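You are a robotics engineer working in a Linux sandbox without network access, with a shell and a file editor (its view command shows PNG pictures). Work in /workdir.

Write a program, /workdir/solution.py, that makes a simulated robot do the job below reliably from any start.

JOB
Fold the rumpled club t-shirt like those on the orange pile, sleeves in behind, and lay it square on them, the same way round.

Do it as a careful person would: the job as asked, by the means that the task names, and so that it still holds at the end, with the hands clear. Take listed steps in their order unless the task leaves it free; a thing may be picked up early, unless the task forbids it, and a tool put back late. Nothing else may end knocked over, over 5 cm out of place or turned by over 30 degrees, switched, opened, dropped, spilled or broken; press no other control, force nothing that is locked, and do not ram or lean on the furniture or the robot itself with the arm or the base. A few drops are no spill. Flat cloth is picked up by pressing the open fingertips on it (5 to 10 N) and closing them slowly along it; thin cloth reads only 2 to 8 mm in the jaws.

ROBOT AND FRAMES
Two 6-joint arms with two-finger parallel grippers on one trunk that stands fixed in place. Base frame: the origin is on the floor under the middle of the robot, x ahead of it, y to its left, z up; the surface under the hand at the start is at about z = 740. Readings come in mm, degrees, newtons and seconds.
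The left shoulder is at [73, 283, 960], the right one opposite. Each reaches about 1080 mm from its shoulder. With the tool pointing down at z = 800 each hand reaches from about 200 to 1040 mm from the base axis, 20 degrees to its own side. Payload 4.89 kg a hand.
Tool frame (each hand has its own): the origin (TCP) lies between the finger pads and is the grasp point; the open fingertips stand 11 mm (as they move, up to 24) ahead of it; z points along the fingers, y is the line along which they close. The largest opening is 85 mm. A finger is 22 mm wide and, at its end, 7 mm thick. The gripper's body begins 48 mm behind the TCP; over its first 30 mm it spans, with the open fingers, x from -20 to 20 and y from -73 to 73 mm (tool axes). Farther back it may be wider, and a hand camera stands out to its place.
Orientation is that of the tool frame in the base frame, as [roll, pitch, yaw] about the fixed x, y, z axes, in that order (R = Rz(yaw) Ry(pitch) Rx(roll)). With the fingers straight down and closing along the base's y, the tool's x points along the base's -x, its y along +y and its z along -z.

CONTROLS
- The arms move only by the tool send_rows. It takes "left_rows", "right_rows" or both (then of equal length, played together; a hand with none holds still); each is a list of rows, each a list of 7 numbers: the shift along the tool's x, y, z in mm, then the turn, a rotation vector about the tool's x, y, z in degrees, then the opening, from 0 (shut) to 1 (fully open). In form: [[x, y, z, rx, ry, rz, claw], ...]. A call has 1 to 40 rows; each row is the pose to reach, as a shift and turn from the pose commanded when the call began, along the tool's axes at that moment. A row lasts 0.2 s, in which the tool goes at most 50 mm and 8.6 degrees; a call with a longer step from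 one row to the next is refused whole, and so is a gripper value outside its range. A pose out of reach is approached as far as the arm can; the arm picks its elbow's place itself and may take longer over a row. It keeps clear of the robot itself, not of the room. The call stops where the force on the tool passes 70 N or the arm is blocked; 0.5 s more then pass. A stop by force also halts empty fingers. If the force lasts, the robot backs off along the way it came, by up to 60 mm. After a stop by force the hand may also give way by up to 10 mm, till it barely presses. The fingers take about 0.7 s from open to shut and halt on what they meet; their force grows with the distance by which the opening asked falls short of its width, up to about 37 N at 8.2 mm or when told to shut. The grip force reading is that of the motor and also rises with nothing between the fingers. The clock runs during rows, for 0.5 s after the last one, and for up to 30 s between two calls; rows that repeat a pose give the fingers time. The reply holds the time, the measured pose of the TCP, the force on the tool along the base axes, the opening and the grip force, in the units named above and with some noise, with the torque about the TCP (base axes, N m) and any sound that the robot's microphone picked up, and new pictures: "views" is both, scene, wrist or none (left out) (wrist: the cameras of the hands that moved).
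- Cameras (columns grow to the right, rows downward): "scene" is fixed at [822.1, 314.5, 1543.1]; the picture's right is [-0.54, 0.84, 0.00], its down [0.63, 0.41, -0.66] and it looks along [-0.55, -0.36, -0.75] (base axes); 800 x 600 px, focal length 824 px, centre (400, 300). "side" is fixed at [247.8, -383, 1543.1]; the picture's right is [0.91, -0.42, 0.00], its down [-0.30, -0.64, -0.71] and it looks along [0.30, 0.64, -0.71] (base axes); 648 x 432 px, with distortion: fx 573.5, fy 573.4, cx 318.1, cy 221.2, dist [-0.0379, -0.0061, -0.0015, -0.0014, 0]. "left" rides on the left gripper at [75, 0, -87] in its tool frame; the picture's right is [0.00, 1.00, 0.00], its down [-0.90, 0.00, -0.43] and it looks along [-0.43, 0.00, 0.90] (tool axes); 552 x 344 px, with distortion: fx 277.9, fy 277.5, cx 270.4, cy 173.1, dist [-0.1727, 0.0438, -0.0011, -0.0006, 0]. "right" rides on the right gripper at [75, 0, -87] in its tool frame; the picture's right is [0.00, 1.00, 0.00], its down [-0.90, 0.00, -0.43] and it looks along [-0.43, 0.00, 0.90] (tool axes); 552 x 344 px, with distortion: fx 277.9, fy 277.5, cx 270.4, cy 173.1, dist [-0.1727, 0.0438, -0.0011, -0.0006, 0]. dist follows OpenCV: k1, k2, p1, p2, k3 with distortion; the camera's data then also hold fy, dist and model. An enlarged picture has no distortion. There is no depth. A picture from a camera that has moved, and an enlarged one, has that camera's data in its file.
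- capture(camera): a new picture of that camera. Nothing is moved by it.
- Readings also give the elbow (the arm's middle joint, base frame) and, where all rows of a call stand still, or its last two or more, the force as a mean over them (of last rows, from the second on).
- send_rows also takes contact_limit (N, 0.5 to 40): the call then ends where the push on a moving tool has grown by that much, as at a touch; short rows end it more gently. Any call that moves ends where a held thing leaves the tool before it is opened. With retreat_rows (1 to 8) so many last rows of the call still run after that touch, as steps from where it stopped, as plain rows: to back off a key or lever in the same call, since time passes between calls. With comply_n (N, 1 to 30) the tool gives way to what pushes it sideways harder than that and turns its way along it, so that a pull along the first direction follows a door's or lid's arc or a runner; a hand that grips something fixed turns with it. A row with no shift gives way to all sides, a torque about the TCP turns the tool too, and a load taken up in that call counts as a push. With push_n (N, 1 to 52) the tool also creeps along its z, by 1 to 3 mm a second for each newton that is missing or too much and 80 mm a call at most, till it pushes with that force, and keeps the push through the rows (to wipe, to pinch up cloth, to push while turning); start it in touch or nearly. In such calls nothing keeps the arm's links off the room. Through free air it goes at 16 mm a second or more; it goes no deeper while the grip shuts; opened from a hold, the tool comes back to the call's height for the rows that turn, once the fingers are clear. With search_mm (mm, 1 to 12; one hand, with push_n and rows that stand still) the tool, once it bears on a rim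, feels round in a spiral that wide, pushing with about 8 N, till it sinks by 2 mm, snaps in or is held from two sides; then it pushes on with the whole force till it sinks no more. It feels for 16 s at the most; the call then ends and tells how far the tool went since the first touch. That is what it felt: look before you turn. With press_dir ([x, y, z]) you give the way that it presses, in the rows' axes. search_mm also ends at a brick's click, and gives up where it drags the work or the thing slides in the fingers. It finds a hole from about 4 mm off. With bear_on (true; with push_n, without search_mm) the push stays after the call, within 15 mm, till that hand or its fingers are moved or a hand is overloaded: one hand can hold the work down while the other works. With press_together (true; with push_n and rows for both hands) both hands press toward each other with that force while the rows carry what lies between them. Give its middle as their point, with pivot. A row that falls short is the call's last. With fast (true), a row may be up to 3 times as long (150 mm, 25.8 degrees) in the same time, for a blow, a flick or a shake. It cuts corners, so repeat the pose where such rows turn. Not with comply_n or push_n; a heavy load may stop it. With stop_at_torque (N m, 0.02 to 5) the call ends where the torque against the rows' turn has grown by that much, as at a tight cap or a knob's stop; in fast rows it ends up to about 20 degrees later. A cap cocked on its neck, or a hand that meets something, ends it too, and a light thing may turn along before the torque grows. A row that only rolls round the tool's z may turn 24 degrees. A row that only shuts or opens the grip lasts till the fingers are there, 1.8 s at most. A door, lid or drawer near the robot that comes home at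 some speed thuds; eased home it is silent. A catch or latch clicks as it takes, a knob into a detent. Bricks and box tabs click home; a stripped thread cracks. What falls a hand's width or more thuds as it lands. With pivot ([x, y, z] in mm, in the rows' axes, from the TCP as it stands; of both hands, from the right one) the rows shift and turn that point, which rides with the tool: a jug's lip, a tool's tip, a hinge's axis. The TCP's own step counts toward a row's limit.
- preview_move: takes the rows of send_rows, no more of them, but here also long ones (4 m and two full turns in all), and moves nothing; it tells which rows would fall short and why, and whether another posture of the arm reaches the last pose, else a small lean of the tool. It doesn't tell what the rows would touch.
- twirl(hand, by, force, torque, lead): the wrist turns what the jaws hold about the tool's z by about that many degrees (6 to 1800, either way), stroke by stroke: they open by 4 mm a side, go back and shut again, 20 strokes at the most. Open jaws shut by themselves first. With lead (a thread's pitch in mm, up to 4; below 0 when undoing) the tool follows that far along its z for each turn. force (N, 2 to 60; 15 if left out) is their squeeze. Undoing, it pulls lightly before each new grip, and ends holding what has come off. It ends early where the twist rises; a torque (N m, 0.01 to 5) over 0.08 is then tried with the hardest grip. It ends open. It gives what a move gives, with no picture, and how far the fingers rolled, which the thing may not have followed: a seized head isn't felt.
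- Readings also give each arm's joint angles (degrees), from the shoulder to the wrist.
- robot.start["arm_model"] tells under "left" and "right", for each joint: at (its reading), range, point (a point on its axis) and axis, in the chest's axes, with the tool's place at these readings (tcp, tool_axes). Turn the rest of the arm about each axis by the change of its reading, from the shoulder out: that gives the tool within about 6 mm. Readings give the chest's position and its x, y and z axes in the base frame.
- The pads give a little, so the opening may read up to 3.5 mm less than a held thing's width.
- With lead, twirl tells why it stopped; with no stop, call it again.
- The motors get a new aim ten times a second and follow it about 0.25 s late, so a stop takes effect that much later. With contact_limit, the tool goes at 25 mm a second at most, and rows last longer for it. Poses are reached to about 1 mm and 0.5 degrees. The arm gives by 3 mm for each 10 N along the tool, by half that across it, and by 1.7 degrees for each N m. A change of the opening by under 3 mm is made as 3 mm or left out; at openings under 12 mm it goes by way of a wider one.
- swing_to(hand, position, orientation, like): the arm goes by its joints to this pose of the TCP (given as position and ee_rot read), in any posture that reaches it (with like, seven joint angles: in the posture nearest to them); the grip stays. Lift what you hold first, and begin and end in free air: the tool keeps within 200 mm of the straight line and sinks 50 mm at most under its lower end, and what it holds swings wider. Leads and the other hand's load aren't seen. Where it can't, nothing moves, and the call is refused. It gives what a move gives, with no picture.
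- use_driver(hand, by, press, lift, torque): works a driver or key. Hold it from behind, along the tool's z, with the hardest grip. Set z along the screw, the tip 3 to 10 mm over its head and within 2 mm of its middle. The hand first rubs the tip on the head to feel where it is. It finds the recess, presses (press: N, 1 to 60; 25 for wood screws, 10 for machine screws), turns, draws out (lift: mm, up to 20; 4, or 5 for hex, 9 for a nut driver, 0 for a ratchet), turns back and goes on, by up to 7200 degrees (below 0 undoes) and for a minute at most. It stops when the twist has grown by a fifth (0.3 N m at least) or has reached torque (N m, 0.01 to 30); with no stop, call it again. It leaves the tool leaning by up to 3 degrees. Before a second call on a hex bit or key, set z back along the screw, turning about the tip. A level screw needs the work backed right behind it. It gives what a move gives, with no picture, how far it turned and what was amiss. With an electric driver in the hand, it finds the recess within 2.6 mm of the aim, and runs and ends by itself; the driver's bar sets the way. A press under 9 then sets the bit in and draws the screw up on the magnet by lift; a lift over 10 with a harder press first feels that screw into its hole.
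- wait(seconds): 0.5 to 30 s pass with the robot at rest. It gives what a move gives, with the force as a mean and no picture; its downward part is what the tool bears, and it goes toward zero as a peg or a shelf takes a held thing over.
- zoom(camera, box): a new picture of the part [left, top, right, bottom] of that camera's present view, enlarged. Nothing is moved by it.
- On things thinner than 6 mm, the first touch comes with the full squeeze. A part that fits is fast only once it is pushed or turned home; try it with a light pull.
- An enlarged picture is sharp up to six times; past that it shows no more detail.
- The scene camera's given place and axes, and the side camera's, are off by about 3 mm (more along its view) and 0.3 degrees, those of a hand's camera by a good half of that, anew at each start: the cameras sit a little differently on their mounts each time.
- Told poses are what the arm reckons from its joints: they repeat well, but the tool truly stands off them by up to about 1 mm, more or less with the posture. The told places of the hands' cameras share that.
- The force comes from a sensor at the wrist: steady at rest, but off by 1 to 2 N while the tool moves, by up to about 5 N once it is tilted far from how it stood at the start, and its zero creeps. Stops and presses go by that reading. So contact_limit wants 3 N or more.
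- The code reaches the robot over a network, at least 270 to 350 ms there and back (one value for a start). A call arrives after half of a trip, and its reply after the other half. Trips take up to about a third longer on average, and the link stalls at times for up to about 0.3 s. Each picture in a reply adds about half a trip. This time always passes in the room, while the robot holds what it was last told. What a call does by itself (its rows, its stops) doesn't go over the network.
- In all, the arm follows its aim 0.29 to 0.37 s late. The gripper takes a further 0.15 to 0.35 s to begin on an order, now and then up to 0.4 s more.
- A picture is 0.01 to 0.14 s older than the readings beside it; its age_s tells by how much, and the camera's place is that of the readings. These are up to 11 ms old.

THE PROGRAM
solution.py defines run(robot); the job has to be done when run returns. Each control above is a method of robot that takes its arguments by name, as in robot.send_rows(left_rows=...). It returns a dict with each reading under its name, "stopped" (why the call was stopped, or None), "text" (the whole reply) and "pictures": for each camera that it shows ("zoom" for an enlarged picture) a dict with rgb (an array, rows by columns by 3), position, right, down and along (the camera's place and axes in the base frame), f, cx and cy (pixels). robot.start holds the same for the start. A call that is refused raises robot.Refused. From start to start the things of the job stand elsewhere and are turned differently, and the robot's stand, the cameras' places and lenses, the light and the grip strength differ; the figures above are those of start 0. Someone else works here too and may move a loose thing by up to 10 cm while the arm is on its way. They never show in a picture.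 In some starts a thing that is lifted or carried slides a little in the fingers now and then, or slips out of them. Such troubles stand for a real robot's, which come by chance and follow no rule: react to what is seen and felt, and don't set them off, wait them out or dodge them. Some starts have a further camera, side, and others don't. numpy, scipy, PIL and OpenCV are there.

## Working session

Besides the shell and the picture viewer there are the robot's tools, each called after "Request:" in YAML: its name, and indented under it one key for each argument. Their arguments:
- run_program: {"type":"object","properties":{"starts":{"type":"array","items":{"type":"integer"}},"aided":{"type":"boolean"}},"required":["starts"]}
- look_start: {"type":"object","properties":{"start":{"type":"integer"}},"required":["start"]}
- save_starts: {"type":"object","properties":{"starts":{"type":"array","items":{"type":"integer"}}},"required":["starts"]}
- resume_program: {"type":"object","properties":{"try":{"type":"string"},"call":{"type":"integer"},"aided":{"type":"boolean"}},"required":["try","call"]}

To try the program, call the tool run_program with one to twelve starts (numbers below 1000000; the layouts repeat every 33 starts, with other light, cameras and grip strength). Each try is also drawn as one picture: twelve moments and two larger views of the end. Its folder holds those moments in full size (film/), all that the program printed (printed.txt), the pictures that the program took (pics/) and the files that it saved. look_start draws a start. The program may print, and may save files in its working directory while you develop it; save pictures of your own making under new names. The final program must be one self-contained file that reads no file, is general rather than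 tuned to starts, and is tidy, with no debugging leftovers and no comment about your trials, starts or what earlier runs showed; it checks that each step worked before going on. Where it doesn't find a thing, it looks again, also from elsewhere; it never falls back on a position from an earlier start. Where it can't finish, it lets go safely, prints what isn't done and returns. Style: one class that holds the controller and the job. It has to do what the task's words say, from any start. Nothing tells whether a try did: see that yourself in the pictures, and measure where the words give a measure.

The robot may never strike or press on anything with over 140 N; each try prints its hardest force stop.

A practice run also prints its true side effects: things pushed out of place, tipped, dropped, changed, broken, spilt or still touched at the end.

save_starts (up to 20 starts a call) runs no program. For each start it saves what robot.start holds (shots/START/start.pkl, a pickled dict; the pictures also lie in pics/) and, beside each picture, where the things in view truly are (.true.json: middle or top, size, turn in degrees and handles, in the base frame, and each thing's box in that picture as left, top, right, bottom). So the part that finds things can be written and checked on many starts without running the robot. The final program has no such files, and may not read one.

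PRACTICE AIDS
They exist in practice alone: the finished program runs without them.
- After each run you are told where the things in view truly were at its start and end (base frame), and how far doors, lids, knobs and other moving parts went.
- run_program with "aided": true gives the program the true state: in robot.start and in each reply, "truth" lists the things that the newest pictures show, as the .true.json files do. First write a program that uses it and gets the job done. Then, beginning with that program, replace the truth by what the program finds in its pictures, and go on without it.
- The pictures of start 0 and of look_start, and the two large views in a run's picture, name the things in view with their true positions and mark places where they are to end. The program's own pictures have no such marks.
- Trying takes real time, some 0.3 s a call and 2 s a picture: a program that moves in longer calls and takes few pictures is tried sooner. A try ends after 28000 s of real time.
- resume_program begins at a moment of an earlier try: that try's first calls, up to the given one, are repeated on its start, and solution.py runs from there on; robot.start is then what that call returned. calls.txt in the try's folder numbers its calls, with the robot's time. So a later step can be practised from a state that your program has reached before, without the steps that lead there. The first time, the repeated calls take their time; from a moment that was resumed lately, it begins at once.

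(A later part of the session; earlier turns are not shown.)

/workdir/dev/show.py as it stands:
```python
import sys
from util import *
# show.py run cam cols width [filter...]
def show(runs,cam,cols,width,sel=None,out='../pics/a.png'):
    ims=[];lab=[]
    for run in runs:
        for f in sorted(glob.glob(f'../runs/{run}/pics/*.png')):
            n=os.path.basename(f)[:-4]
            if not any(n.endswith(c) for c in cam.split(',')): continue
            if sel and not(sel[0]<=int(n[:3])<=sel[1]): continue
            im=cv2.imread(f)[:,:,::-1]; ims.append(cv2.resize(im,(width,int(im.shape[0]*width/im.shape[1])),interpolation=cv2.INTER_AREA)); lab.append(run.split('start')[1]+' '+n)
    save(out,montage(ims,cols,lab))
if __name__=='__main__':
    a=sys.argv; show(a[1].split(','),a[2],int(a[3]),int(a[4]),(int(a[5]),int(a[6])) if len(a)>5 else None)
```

```bash
cd /workdir/dev; wc -l main.py mock.py t1.py util.py show.py; sed -n 1,330p main.py
```

```text
  872 main.py
   81 mock.py
   37 t1.py
   40 util.py
   14 show.py
 1044 total
"""Folds the rumpled t-shirt like those on the pile and lays it square on them.

Points and directions on the table are complex numbers, x + iy, in mm. A pose
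is the array [x, y, z of the shut fingertips, yaw, lean x, lean y, opening]; the
lean is the way, and the angle in degrees, by which the hand is off the vertical.
"""
from types import SimpleNamespace

import cv2
import numpy as np
from scipy.ndimage import gaussian_filter1d, map_coordinates, maximum_filter1d
from scipy.spatial.transform import Rotation

HANDS = {"left": 1, "right": -1}
POINTING_DOWN = Rotation.from_euler("y", 180, degrees=True)
TABLE = 740.0
TRAVEL = 900.0           # height at which empty hands pass over everything
HANG = 1320.0            # height at which the shirt hangs clear of the table
OPEN = 85.0
TIP = 24.0               # TCP to the shut fingertips
WRIST = 266.0            # shut fingertips to the wrist
WRIST_ASIDE, WRIST_AHEAD = 134.0, 100.0
ARM_RANGE = (105.0, 798.0)
MOST_LEAN = 35.0
HEM, LENGTH, SPAN = 335.0, 487.0, 540.0   # the shirt when it lies flat
TIME_LIMIT = 1300.0


def turn(degrees):
    return np.exp(1j * np.radians(degrees))


def heading(direction):
    return np.degrees(np.angle(direction))


def unit(direction):
    return direction / abs(direction)


def make_pose(point, z, yaw, lean=0j, opening=0.0):
    return np.array([point.real, point.imag, z, yaw, lean.real, lean.imag, opening])


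def point_of(pose):
    return pose[..., 0] + 1j * pose[..., 1]


def lean_of(pose):
    return pose[..., 4] + 1j * pose[..., 5]


class ShirtFolder:
    """The two arms' controller, the seeing, and the job.

    A step that goes wrong raises RuntimeError; the job then puts the cloth down,
    looks at it afresh and goes on from whatever state it is in.
    """

    def __init__(self, robot):
        self.robot = robot
        self.reading = robot.start
        chest = np.array(robot.start["chest position"], float)
        self.shoulder = {h: chest + robot.start["arm_model"][h]["point"][0] for h in HANDS}
        self.opening = {h: min(OPEN, robot.start[h + "_width"]) for h in HANDS}
        self.empty_width = dict.fromkeys(HANDS, 0.0)
        self.rng = np.random.default_rng(0)
        self.lead, self.aid = HANDS     # the hand on the shirt's side, the hand on the pile's side
        self.pile = None
        self.pile_top = TABLE + 40
        self.near_edge = self.side_edge = None
        self.whereabouts = None         # middle of the shirt, as last seen or laid
        self.frame = None               # hem's middle and way to the collar, once it lay flat
        self.tries = dict.fromkeys(("toss", "hem", "flap", "stack"), 0)

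    # ------------------------------------------------------------------ arms

    @staticmethod
    def tool(poses):
        """TCP positions and rotations of an array of poses."""
        zero = np.zeros(len(poses))
        rotation = (Rotation.from_rotvec(np.c_[-poses[:, 5], poses[:, 4], zero], degrees=True)
                    * Rotation.from_rotvec(np.c_[zero, zero, poses[:, 3]], degrees=True) * POINTING_DOWN)
        return poses[:, :3] - rotation.apply([0, 0, TIP]), rotation

    def from_base(self, hand, point):
        return point - complex(*self.shoulder[hand][:2])

    def wrist_yaw(self, hand, point, yaw):
        """The yaw, give or take whole turns, that the wrist can take at this point."""
        ahead = heading(self.from_base(hand, point))
        return ahead + heading(turn(yaw - ahead))

    def pose(self, hand):
        """The hand's pose as it is read."""
        rotation = Rotation.from_euler("xyz", self.reading[hand + "_ee_rot"], degrees=True)
        up = rotation.apply([0, 0, -1])
        tip = np.array(self.reading[hand + "_position"]) - TIP * up
        lean = turn(heading(complex(*up[:2]))) * np.degrees(np.arccos(min(up[2], 1.0)))
        upright = Rotation.from_rotvec([lean.imag, -lean.real, 0], degrees=True) * rotation
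        yaw = (upright * POINTING_DOWN.inv()).as_rotvec(degrees=True)[2]
        point = point_of(tip)
        return make_pose(point, tip[2], self.wrist_yaw(hand, point, yaw), lean, self.opening[hand])

    def leaned(self, hand, poses, way=None):
        """The poses, each with the least added lean that brings it in reach; else None."""
        poses = np.array(poses, float, ndmin=2)
        offset = self.from_base(hand, point_of(poses))[:, None]
        extra = np.array(sorted(np.arange(-60, 60.5, 0.5), key=abs))
        lean = lean_of(poses)[:, None] + extra * (unit(offset) if way is None else way)
        angle = np.radians(abs(lean))
        up = np.sin(angle) * turn(heading(lean))
        wrist = offset + WRIST * up
        out = np.sqrt(np.maximum(abs(wrist) ** 2 - WRIST_ASIDE ** 2, 0))
        plane = wrist / (out - 1j * HANDS[hand] * WRIST_ASIDE)
        tilt = np.arctan2((up * plane.conj()).real, np.cos(angle))
        out = out - WRIST_AHEAD * np.cos(tilt)
        height = poses[:, 2:3] - self.shoulder[hand][2] + WRIST * np.cos(angle) + WRIST_AHEAD * np.sin(tilt)
        stretch = np.hypot(out, height)
        good = (out > ARM_RANGE[0]) & (stretch > 170) & (stretch < ARM_RANGE[1]) & (abs(lean) <= MOST_LEAN)
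        if not good.any(axis=1).all():
            return None
        lean = lean[np.arange(len(poses)), good.argmax(axis=1)]
        poses[:, 4], poses[:, 5] = lean.real, lean.imag
        return poses

    def reaches(self, paths):
        return all(self.leaned(hand, path) is not None for hand, path in paths.items())

    def rows_along(self, paths, step, swing):
        """One pose a row for each hand, along straight legs through the paths' poses."""
        last = {hand: self.pose(hand) for hand in paths}
        rows = {hand: [last[hand]] for hand in paths}
        for goals in zip(*paths.values()):
            fine, cost = {}, np.full(40, 1e-6)
            for hand, goal in zip(paths, goals):
                leg = self.leaned(hand, np.linspace(last[hand], goal, 41)[1:])
                if leg is None:
                    raise RuntimeError(f"the {hand} hand cannot reach {np.round(goal[:3])}")
                fine[hand], last[hand] = np.vstack([rows[hand][-1], leg]), goal
                position, rotation = self.tool(fine[hand])
                cost = np.max([cost, np.linalg.norm(np.diff(position, axis=0), axis=1) / step,
                               np.degrees((rotation[:-1].inv() * rotation[1:]).magnitude()) / swing], axis=0)
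            spent = np.r_[0, np.cumsum(cost)]
            marks = np.linspace(0, spent[-1], int(np.ceil(spent[-1])) + 1)[1:]
            for hand in paths:
                rows[hand].extend(np.transpose([np.interp(marks, spent, column) for column in fine[hand].T]))
        return {hand: np.array(poses[1:]) for hand, poses in rows.items()}

    def play(self, rows, **options):
        """Sends poses as rows and checks that the hands got there."""
        for first in range(0, len(next(iter(rows.values()))), 40):
            call, ends = {}, {}
            for hand, poses in rows.items():
                poses = np.array(poses[first:first + 40])
                position, rotation = self.tool(poses)
                origin, axes = self.tool(self.pose(hand)[None])
                back = axes[0].inv()
                call[hand + "_rows"] = np.c_[back.apply(position - origin), (back * rotation).as_rotvec(degrees=True),
                                             np.clip(poses[:, 6] / OPEN, 0, 1)].tolist()
                ends[hand] = poses[-1]
            self.reading = self.robot.send_rows(**call, **options)
            self.opening.update({hand: end[6] for hand, end in ends.items()})
            stopped = self.reading["stopped"]
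            if stopped and "contact_limit" in options and "left the tool" not in stopped:
                return
            if stopped:
                raise RuntimeError(stopped)
            for hand, end in ends.items():
                if np.linalg.norm(self.pose(hand)[:3] - end[:3]) > (40 if "push_n" in options else 16):
                    raise RuntimeError(f"the {hand} hand fell short")

    def move(self, paths, step=46.0, **options):
        """Moves the hands together, each through its list of poses."""
        self.play(self.rows_along(paths, step, 22.0 if options.get("fast") else 7.8), **options)

    def shifted(self, hand, shift=0j, rise=0.0, opening=None):
        pose = self.pose(hand)
        pose[:3] += shift.real, shift.imag, rise
        if opening is not None:
            pose[6] = opening
        return pose

    # ----------------------------------------------------------------- grips

    def holds(self, hand):
        return self.opening[hand] == 0 and self.reading[hand + "_width"] > self.empty_width[hand] + 0.3

    def check_hold(self, hands):
        for hand in hands:
            if not self.holds(hand):
                raise RuntimeError(f"the {hand} hand holds no cloth")

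    @staticmethod
    def grip(spot, sweep, width=40.0, lean=None, surface=TABLE):
        """A pinch: one finger stands at the spot, the other sweeps the cloth up to it."""
        return SimpleNamespace(spot=spot, sweep=sweep, width=width, surface=surface,
                               lean=-3 * sweep if lean is None else lean)

    def stance(self, hand, grip, camera_way=None):
        """The pose with the open fingertips pressed on the grip's place; None if out of reach."""
        if camera_way is None:
            camera_way = -1 + 0.6j * HANDS[hand]
        ahead = heading(self.from_base(hand, grip.spot))
        yaws = [self.wrist_yaw(hand, grip.spot, heading(grip.sweep) + quarter) for quarter in (90, -90)]
        yaw = min((y for y in yaws if abs(y - ahead) < 155), key=lambda y: (turn(y) / camera_way).real)
        pose = make_pose(grip.spot - grip.sweep * grip.width / 2, grip.surface, yaw, grip.lean, grip.width)
        poses = self.leaned(hand, [pose, pose + make_pose(grip.sweep * grip.width / 2, 25, 0)], 1j * grip.sweep)
        if poses is None:
            return None
        pose[4:6] = max(poses[:, 4:6], key=np.linalg.norm)
        rotation = self.tool(pose[None])[1][0]
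        finger = 57.15 * np.sqrt(1 - (grip.width / 114.3 - 0.092) ** 2) - 32.4 - TIP
        tips = rotation.apply([[x, y * (grip.width / 2 + 7), finger] for x in (-11, 11) for y in (-1, 1)])
        pose[2] -= tips[:, 2].min() + 1
        return pose

    def stances(self, grips):
        """A stance for each hand, with the cameras turned apart; None if one is out of reach."""
        middle = np.mean([grip.spot for grip in grips.values()])
        apart = len(grips) == 2 and abs(grips["left"].spot - middle) < 160
        stances = {hand: self.stance(hand, grip, grip.spot - middle if apart else None)
                   for hand, grip in grips.items()}
        return None if any(stance is None for stance in stances.values()) else stances

    def pinch(self, grips):
        """Pinches the cloth up with one hand or both."""
        stances = self.stances(grips)
        if stances is None:
            raise RuntimeError("the cloth is out of reach")

        def above(height):
            return {hand: [stance + make_pose(0j, height, 0)] for hand, stance in stances.items()}

        idle = {hand: [self.parked(hand)] for hand in HANDS if hand not in grips}
        self.move({**above(TRAVEL - TABLE), **idle})
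        self.move({hand: above(50)[hand] + above(28)[hand] + above(10)[hand] + above(0)[hand] for hand in grips})
        closing = {}
        for hand, grip in grips.items():
            widths = np.r_[np.linspace(grip.width, 12, int(grip.width / 6))[1:], 0, 0, 0]
            ways = np.minimum(np.arange(len(widths)) * 6.0, grip.width) / 2
            closing[hand] = [self.shifted(hand, grip.sweep * way, 0, width) for way, width in zip(ways, widths)]
        self.play(closing, push_n=6)
        loose = [hand for hand in grips if self.reading[hand + "_gripper_force"] < 12]
        if loose:
            self.play({hand: [self.shifted(hand, opening=3.2), self.shifted(hand, opening=0)] for hand in loose})
        self.check_hold(grips)

    def let_go(self, ways, opening=32.0):
        """Opens the hands and lifts each off, brushing the freed edge along its way."""
        self.play({hand: [self.shifted(hand, 0j, 3, opening)] * 4 for hand in ways})
        paths = {}
        for hand, way in ways.items():
            off = self.shifted(hand, 35 * way, 40)
            paths[hand] = [off, make_pose(point_of(off), max(TRAVEL, off[2]), off[3], 0j, opening)]
        self.move(paths)

    def parked(self, hand):
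        return make_pose(complex(*self.shoulder[hand][:2]) + 380, 1050, 0, 0j, OPEN)

    # ---------------------------------------------------------------- seeing

    def viewpoint(self, hand, point, height):
        """A pose from which the hand's camera looks down on the point, or toward it."""
        while True:
            pose = make_pose(point + 30, height, 0, 14 + 0j, OPEN)
            if self.reaches({hand: [pose]}):
                return pose
            point = point + 25 * unit(point_of(self.parked(hand)) - point)

    def chart(self, hand, middle, z, region=None, half=520):
        """A map of the plane z at 1 mm a pixel, drawn from the hand's camera.

        With a region (points round it), that part is drawn from enlarged pictures.
        """
        lens = self.robot.start["pictures"][hand]
        rows, columns = lens["rgb"].shape[:2]
        corner = middle - half * (1 + 1j)
        view = SimpleNamespace(corner=corner, image=np.zeros((2 * half, 2 * half, 3), np.uint8),
                               seen=np.zeros((2 * half, 2 * half), bool))

        def draw(box):
            picture = self.robot.zoom(camera=hand, box=[int(v) for v in box])["pictures"]["zoom"]
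            axes = np.array([picture["right"], picture["down"], picture["along"]], float)
            view.eye = np.array(picture["position"], float)
            plane = np.c_[[0, 1, 0], [1, 0, 0], np.array([corner.real, corner.imag, z]) - view.eye]
            to_picture = np.array([[picture["f"], 0, picture["cx"]], [0, picture["f"], picture["cy"]], [0, 0, 1]])
            down, across = np.indices(picture["rgb"].shape[:2])
            down, across = (down - picture["cy"]) / picture["f"], (across - picture["cx"]) / picture["f"]
            past_fingers = ((down < 0.1) | (abs(across) < 0.32)) & (down < 0.5)
            layers = cv2.warpPerspective(np.dstack([picture["rgb"], 255 * past_fingers]).astype(np.uint8),
                                         to_picture @ axes @ plane, view.seen.shape,
                                         flags=cv2.INTER_LINEAR | cv2.WARP_INVERSE_MAP)
            fresh = layers[..., 3] == 255
            view.image[fresh], view.seen[fresh] = layers[..., :3][fresh], True
            return axes

        axes = draw([0, 0, columns, rows])
        if region is not None:
            rays = (np.c_[region.real, region.imag, np.full(len(region), z)] - view.eye) @ axes.T
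            rays = rays[:, :2] / rays[:, 2:]
            pixels = lens["f"] * rays * (1 + lens["dist"][0] * np.minimum((rays ** 2).sum(1), 1))[:, None]
            pixels += lens["cx"], lens["cy"]
            low, high = pixels.min(axis=0) - 12, pixels.max(axis=0) + 12
            size = np.array([columns, rows]) / 2.6
            counts = np.ceil((high - low) / (0.94 * size)).astype(int)
            for index in np.ndindex(*counts):
                start = low + (high - low) * (np.array(index) + 0.5) / counts - size / 2
                start = np.clip(start, 0, [columns, rows] - size)
                draw([*start, *(start + size)])
        red, green, blue = cv2.split(cv2.GaussianBlur(view.image.astype(np.float32), (0, 0), 1))
        view.orange = (blue < 0.45 * red) & (green < 0.72 * red) & (red > 30)
        return view

    @staticmethod
    def sample(view, layer, points):
        points = points - view.corner
        return map_coordinates(layer.astype(np.float32), [points.real, points.imag], order=1)

    def garments(self, view):
        """The orange patches of a map, largest first, each with its outline and its print."""
        solid = cv2.morphologyEx(view.orange.astype(np.uint8), cv2.MORPH_OPEN, np.ones((5, 5), np.uint8))
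        contours = cv2.findContours(solid, cv2.RETR_EXTERNAL, cv2.CHAIN_APPROX_NONE)[0]
        unseen = cv2.dilate((~view.seen).astype(np.uint8), np.ones((9, 9), np.uint8), borderValue=1)
        found = []
        for contour in sorted(contours, key=cv2.contourArea, reverse=True):
            if cv2.contourArea(contour) < 4000:
                break
            mask = cv2.drawContours(np.zeros_like(solid), [contour], -1, 1, cv2.FILLED) > 0
            red, green, _ = np.median(view.image[mask], axis=0)
```

```bash
cd /workdir/dev; sed -n 330,900p main.py | head -c 29000
```

```text
            red, green, _ = np.median(view.image[mask], axis=0)
            if green > 0.6 * red:
                continue
            white = np.argwhere(mask & ~view.orange & (view.image[..., 1] > 1.5 * green))
            line = gaussian_filter1d(contour[:, 0, ::-1].astype(float), 2, axis=0, mode="wrap")
            line = point_of(np.vstack([line, line[:1]])) + view.corner
            run = np.r_[0, np.cumsum(abs(np.diff(line)))]
            line = np.interp(np.arange(0, run[-1], 2), run, line)
            if (line.conj() * np.roll(line, -1)).imag.sum() < 0:
                line = line[::-1]
            found.append(SimpleNamespace(
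                view=view, mask=mask, area=mask.sum(), outline=line, whole=not unseen[mask].any(),
                middle=complex(line.real.min() + line.real.max(), line.imag.min() + line.imag.max()) / 2,
                inward=1j * unit(np.roll(line, -6) - np.roll(line, 6) + 1e-9),
                logo=point_of(white.mean(axis=0)) + view.corner if len(white) > 600 else None))
        return found

    @staticmethod
    def edge(points, stations):
        """How far the outline goes along its second axis, at stations along its first."""
        near = abs(points.real - np.reshape(stations, (-1, 1))) < 2.5
        return np.where(near, points.imag, -1e3).max(axis=1)

    def fit_box(self, outline, axis):
        """Middle, axis, length and width of a folded garment that lies about along the axis."""
        middle = outline.mean()
        for _ in range(3):
            local = (outline - middle) / axis
            stations = np.linspace(0.7 * local.real.min(), 0.7 * local.real.max(), 25)
            left, right = self.edge(local, stations), -self.edge(local.conj(), stations)
            slope, offset = np.polyfit(stations, (left + right) / 2, 1)
            width = np.median(left - right)
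            across = np.linspace(-0.35, 0.35, 25) * width
            front = np.percentile(self.edge(1j * local, across), 75)
            back = -np.percentile(self.edge(-1j * local, across), 75)
            middle, axis = middle + axis * complex((front + back) / 2, offset), axis * unit(1 + 1j * slope)
        local = (outline - middle) / axis
        return SimpleNamespace(middle=middle, axis=axis, length=front - back, width=width,
                               sticks_out=max(abs(local.real).max() - (front - back) / 2,
                                              abs(local.imag).max() - width / 2))

    def as_packet(self, garment):
        """The garment's box, its axis toward the collar, if it is folded with the print up."""
        if garment.logo is None or not garment.whole or not 38000 < garment.area < 72000:
            return None
        angle = cv2.minAreaRect(np.c_[garment.outline.real, garment.outline.imag].astype(np.float32))[2]
        axes = turn(angle + np.arange(0, 360, 90))
        box = self.fit_box(garment.outline, axes[((garment.outline.mean() - garment.logo) / axes).real.argmax()])
        box.logo = garment.logo
        return box if garment.area > 0.88 * box.length * box.width and box.sticks_out < 30 else None

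    @staticmethod
    def rim(box, margin=0.0):
        """Points round a box."""
        corners = np.array([1 + 1j, -1 + 1j, -1 - 1j, 1 - 1j, 1 + 1j])
        points = np.interp(np.linspace(0, 4, 41), np.arange(5), corners)
        return box.middle + box.axis * (points.real * (box.length / 2 + margin)
                                        + 1j * points.imag * (box.width / 2 + margin))

    def see_pile(self, hand, middle):
        """The pile's box from where the hand stands, if it shows whole and bare."""
        region = middle + 175 * turn(np.arange(0, 360, 45))
        boxes = map(self.as_packet, self.garments(self.chart(hand, middle, self.pile_top, region, 330)))
        return min(filter(None, boxes), key=lambda box: abs(box.middle - middle), default=None)

    def see_shirt(self, region=None):
        """The shirt on the table from where the leading hand stands, or None."""
        view = self.chart(self.lead, self.whereabouts, TABLE + 6, region)
        foot, eye = self.rim(self.pile, 10), point_of(view.eye)
        top = eye + (foot - eye) * (view.eye[2] - TABLE) / (view.eye[2] - self.pile_top)
        pile = np.r_[foot, top] - view.corner
        hidden = cv2.fillConvexPoly(np.zeros(view.seen.shape, np.uint8),
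                                    cv2.convexHull(np.c_[pile.imag, pile.real].astype(np.int32)), 1)
        view.orange &= hidden == 0
        shirts = [g for g in self.garments(view) if g.middle.real > self.near_edge - 30]
        return shirts[0] if shirts and shirts[0].area > 9000 else None

    def look(self):
        """Raises both cameras, finds the pile anew and returns the shirt, or None."""
        elsewhere = [self.place() + LENGTH / 2 + shift for shift in (0, 250j, -150j, 200)]
        shirt = None
        for attempt in range(6):
            side = HANDS[self.lead]
            over_shirt = self.viewpoint(self.lead, self.whereabouts, 1265)
            apart = max(0.0, 330 - side * (over_shirt[1] - self.pile.middle.imag))
            self.move({self.lead: [over_shirt],
                       self.aid: [self.viewpoint(self.aid, self.pile.middle - 1j * side * apart, 1130)]})
            if attempt == 0:
                pile = self.see_pile(self.aid, self.pile.middle)
                if pile and abs(pile.length - self.pile.length) + abs(pile.width - self.pile.width) < 20:
                    self.pile = pile
            shirt = self.see_shirt()
            if shirt is None and not elsewhere:
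                return None
            if shirt is None:
                self.whereabouts = elsewhere.pop(0)
                continue
            centred = abs(shirt.middle - self.whereabouts) < (90 if shirt.whole else 20)
            self.whereabouts = shirt.middle
            if centred:
                break
        return shirt and self.see_shirt(shirt.outline)

    def table_edge(self, view, start, way, band):
        """How far the table's top goes from the start, along the way."""
        stations = np.arange(0, 760, 3.0)
        points = start + way * (stations[:, None] + 1j * band)
        covered = cv2.dilate((view.orange | ~view.seen).astype(np.uint8), np.ones((41, 41), np.uint8))
        bare = self.sample(view, covered == 0, points) > 0.99
        colour = np.log(np.dstack([self.sample(view, cv2.blur(view.image[..., c], (3, 3)), points)
                                   for c in range(3)]) + 5)
        reached = 0.0
        for i in range(2, len(stations) - 2):
            usable = bare[i - 2] & bare[i + 2]
            if usable.sum() >= 8:
                reached = stations[i]
                if abs(np.median((colour[i + 2] - colour[i - 2])[usable], axis=0)).max() > 0.06:
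                    return reached + 6
        return reached

    def survey(self):
        """Finds the pile, its height, the shirt and the table's edges."""
        self.play({hand: [self.shifted(hand, opening=0)] for hand in HANDS})
        self.empty_width = {hand: self.reading[hand + "_width"] for hand in HANDS}
        for spot in (470 + 260j, 640 + 200j, 470 + 480j, 700 + 380j):
            spots = {"left": spot, "right": spot.conjugate()}
            self.move({hand: [self.viewpoint(hand, spots[hand], 1275)] for hand in HANDS})
            seen = [g for hand in HANDS for g in self.garments(self.chart(hand, spots[hand] + 100, self.pile_top))]
            printed = [g for g in seen if g.logo is not None]
            if not printed:
                continue
            pile = max(printed, key=lambda g: (self.as_packet(g) is not None, g.area))
            others = [g for g in seen if abs(g.middle - pile.middle) > 170 and g.middle.real > 200]
            if others:
                self.whereabouts = max(others, key=lambda g: g.area).middle
                self.lead, self.aid = sorted(HANDS, key=lambda h: HANDS[h] * (pile.middle - self.whereabouts).imag)
                if self.measure_pile(pile.middle):
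                    break
        else:
            raise RuntimeError("the pile and the shirt were not both found")
        side = HANDS[self.lead]
        self.move({self.lead: [self.viewpoint(self.lead, 470 + 1j * (self.whereabouts.imag + side * 150), 1275)],
                   self.aid: [self.parked(self.aid)]})
        view = self.chart(self.lead, self.whereabouts, TABLE, half=800)
        band = np.arange(-200, 200, 8.0)
        self.near_edge = self.whereabouts.real - self.table_edge(view, self.whereabouts, -1, band)
        start = complex(self.near_edge + 230, self.whereabouts.imag)
        self.side_edge = start.imag + side * self.table_edge(view, start, 1j * side, band)

    def measure_pile(self, middle):
        """Looks at the pile from two places; the print's shift between them gives its height."""
        sights = []
        for shift in (-140, 0):
            self.move({self.aid: [self.viewpoint(self.aid, middle + shift, 1130)], self.lead: [self.parked(self.lead)]})
            garments = self.garments(view := self.chart(self.aid, middle, self.pile_top, middle + 120 * turn(
                np.arange(0, 360, 90)), 330))
            sights += [(view.eye, g.logo) for g in garments if g.logo is not None and abs(g.logo - middle) < 150][:1]
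        if len(sights) == 2:
            slopes = [(logo - point_of(eye)) / (eye[2] - self.pile_top) for eye, logo in sights]
            rise = ((sights[0][1] - sights[1][1]) / (slopes[0] - slopes[1])).real
            self.pile_top = float(np.clip(self.pile_top + rise, TABLE + 15, TABLE + 120))
        self.pile = self.see_pile(self.aid, middle)
        return self.pile is not None

    # ----------------------------------------------------- reading the cloth

    @staticmethod
    def corners(shirt, span=10):
        """Indices of the outline's convex corners, and how sharply it turns at each point."""
        line = shirt.outline
        bend = heading((np.roll(line, -span) - line) / (line - np.roll(line, span) + 1e-9))
        return np.flatnonzero((bend > 35) & (bend == maximum_filter1d(bend, 2 * span + 1, mode="wrap"))), bend

    def straight_edges(self, shirt):
        """Runs of the outline, from corner to corner, that could be the hem or much of it."""
        corners, count = self.corners(shirt)[0], len(shirt.outline)
        for first in corners:
            for last in corners:
                run = (first + np.arange((last - first) % count + 1)) % count
                points = shirt.outline[run]
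                chord = points[-1] - points[0]
                if 170 < abs(chord) < HEM + 35 and 2 * len(run) < 1.2 * abs(chord):
                    if abs(((points - points[0]) / unit(chord)).imag).max() < 50:
                        yield run

    def body(self, shirt, run):
        """The shirt's frame if the run is its hem and the body lies spread behind it."""
        first, last = shirt.outline[run[[0, -1]]]
        origin, axis = (first + last) / 2, 1j * unit(last - first)
        stations = np.arange(25, 235, 10.0)
        for _ in range(2):
            local = (shirt.outline - origin) / axis
            left, right = self.edge(local, stations), -self.edge(local.conj(), stations)
            if (left - right).min() < HEM - 45 or (left - right).max() > HEM + 45:
                return None
            slope, offset = np.polyfit(stations, (left + right) / 2, 1)
            hem = -self.edge(-1j * local, np.arange(-140, 141, 20.0))
            origin, axis = origin + axis * complex(np.median(hem), offset), axis * unit(1 + 1j * slope)
        local = (shirt.outline - origin) / axis
        top = self.edge(1j * local, np.arange(-120, 121, 5.0))
        upper = local.imag[local.real > 0.55 * LENGTH]
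        if len(upper) == 0 or local.real.min() < -40:
            return None
        neck = top[10:24].max(), top[25:39].max()
        return SimpleNamespace(origin=origin, axis=axis, run=run, length=np.mean(neck), flaw=max(
            (HEM - (left - right).min()) / 14, np.ptp(hem) / 22, (LENGTH - min(neck)) / 17,
            (LENGTH - 30 - min(top[3], top[-4])) / 22, (SPAN / 2 - min(upper.max(), -upper.min())) / 80))

    def stitched_edge(self, shirt):
        """The run of the outline with the hem's stitches along it and smooth cloth behind."""
        view = shirt.view
        shade = np.log(view.image[..., :2].sum(axis=2) + 5.0)
        points = shirt.outline[:, None] + shirt.inward[:, None] * np.arange(90)
        band = gaussian_filter1d(gaussian_filter1d(self.sample(view, shade, points), 5, axis=0, mode="wrap"), 0.8)
        groove = (np.minimum(band[:, 4:18], band[:, 14:28]) - band[:, 9:23]).max(axis=1)
        stitched = np.clip((groove - 0.015) / 0.03, 0, 1)
        smooth = np.clip(1.6 - abs(band[:, 36:] - band[:, 30:-6]).max(axis=1) / 0.16, 0, 1)

        def merit(run):
            chord = abs(shirt.outline[run[0]] - shirt.outline[run[-1]])
            return stitched[run[8:-8]].mean() * (0.3 + 0.7 * smooth[run[12:-12]].mean()) * min(1, chord / 300)

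        run = max(self.straight_edges(shirt), key=merit, default=None)
        return run if run is not None and merit(run) > 0.42 else None

    # ------------------------------------------------------------- spreading

    def place(self):
        """Where the collar goes so that the spread shirt, hem far, is on the table and off the pile."""
        side, x = HANDS[self.lead], max(self.near_edge + 35, 300)
        rim = self.rim(self.pile)
        room = np.where(rim.real < x + 260, SPAN / 2 + 40, HEM / 2 + 55)
        y = max(60, (side * rim.imag + room).max())
        return complex(x, side * min(y, side * self.side_edge - SPAN / 2))

    @staticmethod
    def abreast(stops, half, yaws):
        """Paths for two hands side by side, through stops of (middle, z, way ahead, lean ahead)."""
        return {hand: [make_pose(middle + 1j * HANDS[hand] * way * half, z, yaw + heading(way), lean * way)
                       for middle, z, way, lean in stops] for hand, yaw in yaws.items()}

    def held_pair(self):
        """Middle, way ahead and half distance of the two hands, and their yaws against that way."""
        left, right = self.pose("left"), self.pose("right")
        across = point_of(left) - point_of(right)
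        way = unit(across) / 1j
        return (point_of(left + right) / 2, way, abs(across) / 2,
                {"left": left[3] - heading(way), "right": right[3] - heading(way)})

    def hang_and_lay(self, length, widest, yaws=None, shake=False, sideways=False):
        """Lifts what both hands hold, pulls it taut, and lays it out along the table."""
        middle, held_way, half, held_yaws = self.held_pair()
        start, way = self.place(), 1 + 0j
        if sideways:
            way = -1j * HANDS[self.lead]
            start = start + 240 - way * (length - 230)
        lift = self.abreast([(middle, TABLE + 110, held_way, 0)], half, held_yaws)
        yaws = yaws or held_yaws
        hang = start + 70 * way
        up = self.abreast([(hang, HANG - 40, way, 0)], half, yaws)
        self.move({hand: lift[hand] + up[hand] for hand in HANDS})
        self.check_hold(HANDS)
        self.move(self.abreast([(hang, HANG - 40, way, 0)], max(half, widest / 2), yaws), contact_limit=3.5)
        half = self.held_pair()[2] - 3
        if shake:
            self.move(self.abreast([(hang, HANG - drop, way, 0) for drop in (145, 0) * 3], half, yaws), 148, fast=True)
        while True:
            stops = [(start - 85 * way, TABLE + length + 50, way, 10), (start + 10 * way, TABLE + length - 35, way, 10),
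                     (start + (length - 35) * way, TABLE + 30, way, 10), (start + length * way, TABLE + 12, way, 10)]
            paths = self.abreast(stops, half, yaws)
            if self.reaches(paths) or start.real < 300:
                break
            start -= 10
        self.move(paths)
        self.check_hold(HANDS)
        self.whereabouts = start + way * length / 2
        self.let_go(dict.fromkeys(HANDS, way))

    def tips(self, shirt):
        """Grips across the outline's outlying tips, each with its merit."""
        line, rim = shirt.outline, self.rim(self.pile)
        corners, bend = self.corners(shirt, 16)
        for index in corners:
            out = unit(line[index] - (line[index - 16] + line[(index + 16) % len(line)]) / 2)
            spot = line[index] - 20 * out
            if abs(spot - rim).min() > 45 and spot.real > self.near_edge + 35:
                sweep = 1j * out
                yield (self.grip(spot + 26 * sweep, sweep, 52, 8 * out),
                       min(bend[index], 110) + 0.5 * abs(line[index] - line.mean()))

    def toss(self, shirt):
        """Opens a crumpled shirt by two of its tips, or draws it out by one."""
        chance = 0.3 if self.tries["toss"] else 0.0
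        self.tries["toss"] += 1
        tips = [(grip, merit * self.rng.uniform(1 - chance, 1 + chance)) for grip, merit in self.tips(shirt)]
        pairs = []
        for left, left_merit in tips:
            for right, right_merit in tips:
                across = left.spot - 26 * left.sweep - right.spot + 26 * right.sweep
                grips = {"left": left, "right": right}
                if abs(across) > 172 and unit(across).imag > 0.25 and self.stances(grips):
                    pairs.append((left_merit + right_merit + 0.5 * abs(across), grips))
        if pairs:
            self.pinch(max(pairs, key=lambda pair: pair[0])[1])
            self.hang_and_lay(410, 580, {"left": -90, "right": 90}, shake=True)
            return
        for grip, _ in sorted(tips, key=lambda tip: -tip[1]):
            for hand in (self.lead, self.aid):
                if self.stance(hand, grip) is not None:
                    self.pinch({hand: grip})
                    self.draw_out(hand)
                    return
        raise RuntimeError("no tip of the shirt is in reach")

    def draw_out(self, hand):
        """Lays what one hand holds out in a line across the free part of the table."""
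        self.whereabouts = self.place() + 170
        way = 1j * HANDS[hand]
        now = self.pose(hand)
        self.move({hand: [make_pose(point_of(now), max(now[2], TABLE + 150), now[3]),
                          make_pose(self.whereabouts - 220 * way, TABLE + 480, now[3]),
                          make_pose(self.whereabouts + 220 * way, TABLE + 25, now[3])]})
        self.let_go({hand: way})

    def spread_by_hem(self, shirt, run, turn_over=None):
        """Takes the hem's corners and lays the shirt out; turn_over tells whether its face must change."""
        self.tries["hem"] += 1
        line = shirt.outline
        ends = []
        for corner, onward in ((line[run[0]], line[run[22]]), (line[run[-1]], line[run[-23]])):
            along = unit(onward - corner)
            ends.append((corner, along, along * (-1j if ends else 1j)))
        keeps_face = dict(zip(("right", "left"), ends))
        turns_face = dict(zip(("left", "right"), ends))
        first_is_right = unit(ends[1][0] - ends[0][0]).imag
        choice = keeps_face if first_is_right > 0 else turns_face
        sideways = False
        if turn_over is not None:
            wanted = turns_face if turn_over else keeps_face
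            choice, sideways = (wanted, False) if abs(first_is_right) < 0.4 else (choice, choice is not wanted)
        grips = {}
        for hand, (corner, along, inward) in choice.items():
            options = [self.grip(corner + 17 * along + 22 * inward, inward),
                       self.grip(corner + 22 * (along + inward), unit(along + inward)),
                       self.grip(corner + 22 * along + 17 * inward, along)]
            grips[hand] = next((grip for grip in options if self.stance(hand, grip) is not None), options[0])
        if self.stances(grips) is None:
            self.drag(shirt, -1 + 0j, 110)
            return
        self.pinch(grips)
        self.hang_and_lay(LENGTH - 20, HEM, shake=self.tries["hem"] > 2, sideways=sideways)

    def drag(self, shirt, way, distance):
        """Pulls the shirt along the table by the middle of its leading edge."""
        middle = point_of(np.argwhere(shirt.mask).mean(axis=0)) + shirt.view.corner
        ahead = self.edge(1j * (shirt.outline - middle) / way, 0)[0]
        self.pinch({self.lead: self.grip(middle + way * (ahead - 24), -way, 42)})
        self.move({self.lead: [self.shifted(self.lead, 10 * way, 10), self.shifted(self.lead, distance * way, 10)]}, 25)
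        self.whereabouts += distance * way
        self.let_go({self.lead: way})

    # --------------------------------------------------------------- folding

    def flip(self, hand, goal, lean, end_z, flatness=0.8, count=9):
        """Poses that turn the held cloth over like a page, onto the goal."""
        start = self.pose(hand)
        end = make_pose(goal, end_z, start[3], lean)
        angles = np.linspace(0, np.pi, count + 1)[1:]
        poses = start + np.outer((1 - np.cos(angles)) / 2, end - start)
        poses[:, 2] += flatness * abs(goal - point_of(start)) / 2 * np.sin(angles)
        poses[:, 4:6] = np.linspace(start[4:6], end[4:6], count + 1)[1:]
        return list(poses)

    def flaps(self, shirt):
        """For each side of the shirt, grips on the sleeve and the hem where they lie beyond the fold."""
        frame, fold = self.frame, self.fold_width() / 2
        local = (shirt.outline - frame.origin) / frame.axis
        for side in sorted((1, -1), key=lambda s: (1j * s * frame.axis).imag * HANDS[self.lead]):
            mirrored = local if side > 0 else local.conj()
            grips = {}
            for part, stations in (("sleeve", np.arange(345, 400, 5.0)), ("hem", np.arange(28, 70, 5.0))):
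                out = self.edge(mirrored, stations)
                best = (out - 0.3 * abs(stations - (370 if part == "sleeve" else 0))).argmax()
                if out[best] > fold + 30:
                    spot = complex(stations[best], side * (out[best] - 20))
                    grip = self.grip(frame.origin + frame.axis * spot, -1j * side * frame.axis, 36)
                    grip.goal = frame.origin + frame.axis * complex(spot.real, 2 * side * fold - spot.imag)
                    grips[part] = grip
            if grips:
                return grips
        return {}

    def fold_width(self):
        return self.pile.width - 8

    def fold_flap(self, flap):
        """Folds one side, with its sleeve, onto the shirt's back."""
        self.tries["flap"] += 1
        grips = dict(zip((self.aid, self.lead), flap.values()))
        if len(grips) < 2 or self.stances(grips) is None:
            grip = next(iter(flap.values()))
            grips = {self.lead if self.stance(self.lead, grip) is not None else self.aid: grip}
        self.pinch(grips)
        self.move({hand: self.flip(hand, grip.goal, 30 * grip.sweep, TABLE + 11) for hand, grip in grips.items()})
        self.let_go({hand: grip.sweep for hand, grip in grips.items()}, 26)

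    def lies_in_frame(self, shirt):
        """Whether the middle of the shirt still lies where it was spread, back up."""
        frame = self.frame
        middle = np.arange(20, LENGTH - 50, 10.0)[:, None] + 1j * np.arange(-70, 71, 10.0)
        along = ((shirt.outline - frame.origin) / frame.axis).real
        return (shirt.logo is None and along.min() > -30 and along.max() < frame.length + 30
                and self.sample(shirt.view, shirt.mask, frame.origin + frame.axis * middle).mean() > 0.97)

    def fold_in_half(self, shirt, strip):
        """Turns the collar's half of the strip over onto the hem's half."""
        local = (shirt.outline - strip.middle) / strip.axis
        hem, collar = -strip.length / 2, local.real.max()
        grips, goals = {}, {}
        for hand, side in HANDS.items():
            aside = side * np.sign(strip.axis.real) * 88
            spot = self.edge(1j * local, -aside)[0] - 24
            grips[hand] = self.grip(strip.middle + strip.axis * complex(spot, aside), -strip.axis, 42)
            goals[hand] = strip.middle + strip.axis * complex(hem + collar - spot - 4, aside)
        self.pinch(grips)
        pull = 0j
        while not self.reaches({hand: [make_pose(goal + pull, TABLE + 60, 0)] for hand, goal in goals.items()}):
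            pull += 10 * strip.axis
            if abs(pull) > 240:
                raise RuntimeError("the hem is out of reach")
        if pull:
            self.move({hand: [self.shifted(hand, 10 * strip.axis, 14), self.shifted(hand, pull, 14)] for hand in HANDS}, 25)
        self.move({hand: self.flip(hand, goals[hand] + pull, -10 * strip.axis, TABLE + 22, 0.6, 18) for hand in HANDS})
        self.check_hold(HANDS)
        self.whereabouts = strip.middle + pull - strip.axis * strip.length / 4
        self.let_go(dict.fromkeys(HANDS, -strip.axis))

    def stack(self, packet, surface=TABLE):
        """Takes the folded shirt by its crease and lays it on the pile."""
        self.tries["stack"] += 1
        held = 30 - packet.length / 2
        self.pinch({hand: self.grip(packet.middle + packet.axis * complex(held, 86 * side), packet.axis, 52,
                                    surface=surface) for hand, side in HANDS.items()})
        middle, way, half, yaws = self.held_pair()
        pile, top, hang = self.pile, self.pile_top, packet.length
        off = (middle - packet.middle) / packet.axis
        ahead = pile.axis * way / packet.axis

        def over_pile(along, height):
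            return pile.middle + pile.axis * complex(along, off.imag), top + height, ahead, -6

        self.move(self.abreast([(middle + 60 * way, surface + 90, way, -6), (middle + 140 * way, surface + 210, way, -6),
                                (middle + 140 * way, top + hang + 30, way, -6), over_pile(hang / 2 + 18, hang + 30),
                                over_pile(hang / 2 + 18, hang + 30), over_pile(hang / 2 + 18, hang + 30)],
                               half, yaws), 35)
        self.check_hold(HANDS)
        self.move(self.abreast([over_pile(hang / 2 + 3, hang - 19), over_pile(held + 12, 30), over_pile(held - 6, 13)],
                               half, yaws), 25)
        self.let_go(dict.fromkeys(HANDS, -0.3 * pile.axis), 42)

    # --------------------------------------------------------------- the job

    def advance(self):
        """Looks at the shirt and takes the next step; returns True when the job is done."""
        shirt = self.look()
        if shirt is None:
            raise RuntimeError("the shirt is not in view")
        packet = self.frame and self.as_packet(shirt)
        if packet:
            self.stack(packet)
            return self.check_stack()
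        if self.frame and self.lies_in_frame(shirt):
            flap = self.flaps(shirt)
            if flap and self.tries["flap"] < 7:
                self.fold_flap(flap)
                return False
            self.fold_in_half(shirt, self.fit_box(shirt.outline, self.frame.axis))
            return False
        self.frame = None
        bodies = filter(None, (self.body(shirt, run) for run in self.straight_edges(shirt)))
        body = min(bodies, key=lambda found: found.flaw, default=None)
        to_edge = shirt.outline.real.min() - self.near_edge
        if (body and body.flaw < 1 + 0.2 * max(0, self.tries["hem"] - 2) and shirt.logo is None
                and body.axis.real < -0.9 and to_edge > 8):
            self.frame, self.tries["flap"] = body, 0
            self.fold_flap(self.flaps(shirt))
        elif to_edge < 28:
            overhang = LENGTH - body.length if body else 60
            self.drag(shirt, -body.axis if body and body.axis.real < -0.9 else 1 + 0j, 42 - to_edge + max(0, overhang))
        elif body and body.length > 0.85 * LENGTH:
            self.spread_by_hem(shirt, body.run, shirt.logo is not None)
        elif (run := self.stitched_edge(shirt)) is not None:
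            self.spread_by_hem(shirt, run)
        else:
            self.toss(shirt)
        return False

    def check_stack(self):
        self.move({self.aid: [self.viewpoint(self.aid, self.pile.middle, 1130)], self.lead: [self.parked(self.lead)]})
        return self.see_pile(self.aid, self.pile.middle)

    def put_down(self):
        """Lowers whatever the hands still hold, opens them and lifts them clear."""
        holding = [hand for hand in HANDS if self.holds(hand) and self.pose(hand)[2] > TABLE + 80]
        if len(holding) == 1:
            other = next(hand for hand in HANDS if hand not in holding)
            self.move({other: [self.shifted(other, 0j, 60, 40), self.parked(other)]})
            self.draw_out(holding[0])
            return
        if holding:
            _, _, half, yaws = self.held_pair()
            self.whereabouts = self.place() + 150
            self.move(self.abreast([(self.whereabouts - 100, TABLE + 350, 1 + 0j, 0),
                                    (self.whereabouts + 100, TABLE + 40, 1 + 0j, 0)], half, yaws))
        self.let_go(dict.fromkeys(HANDS, 0j), 45)

    def work(self):
 
```

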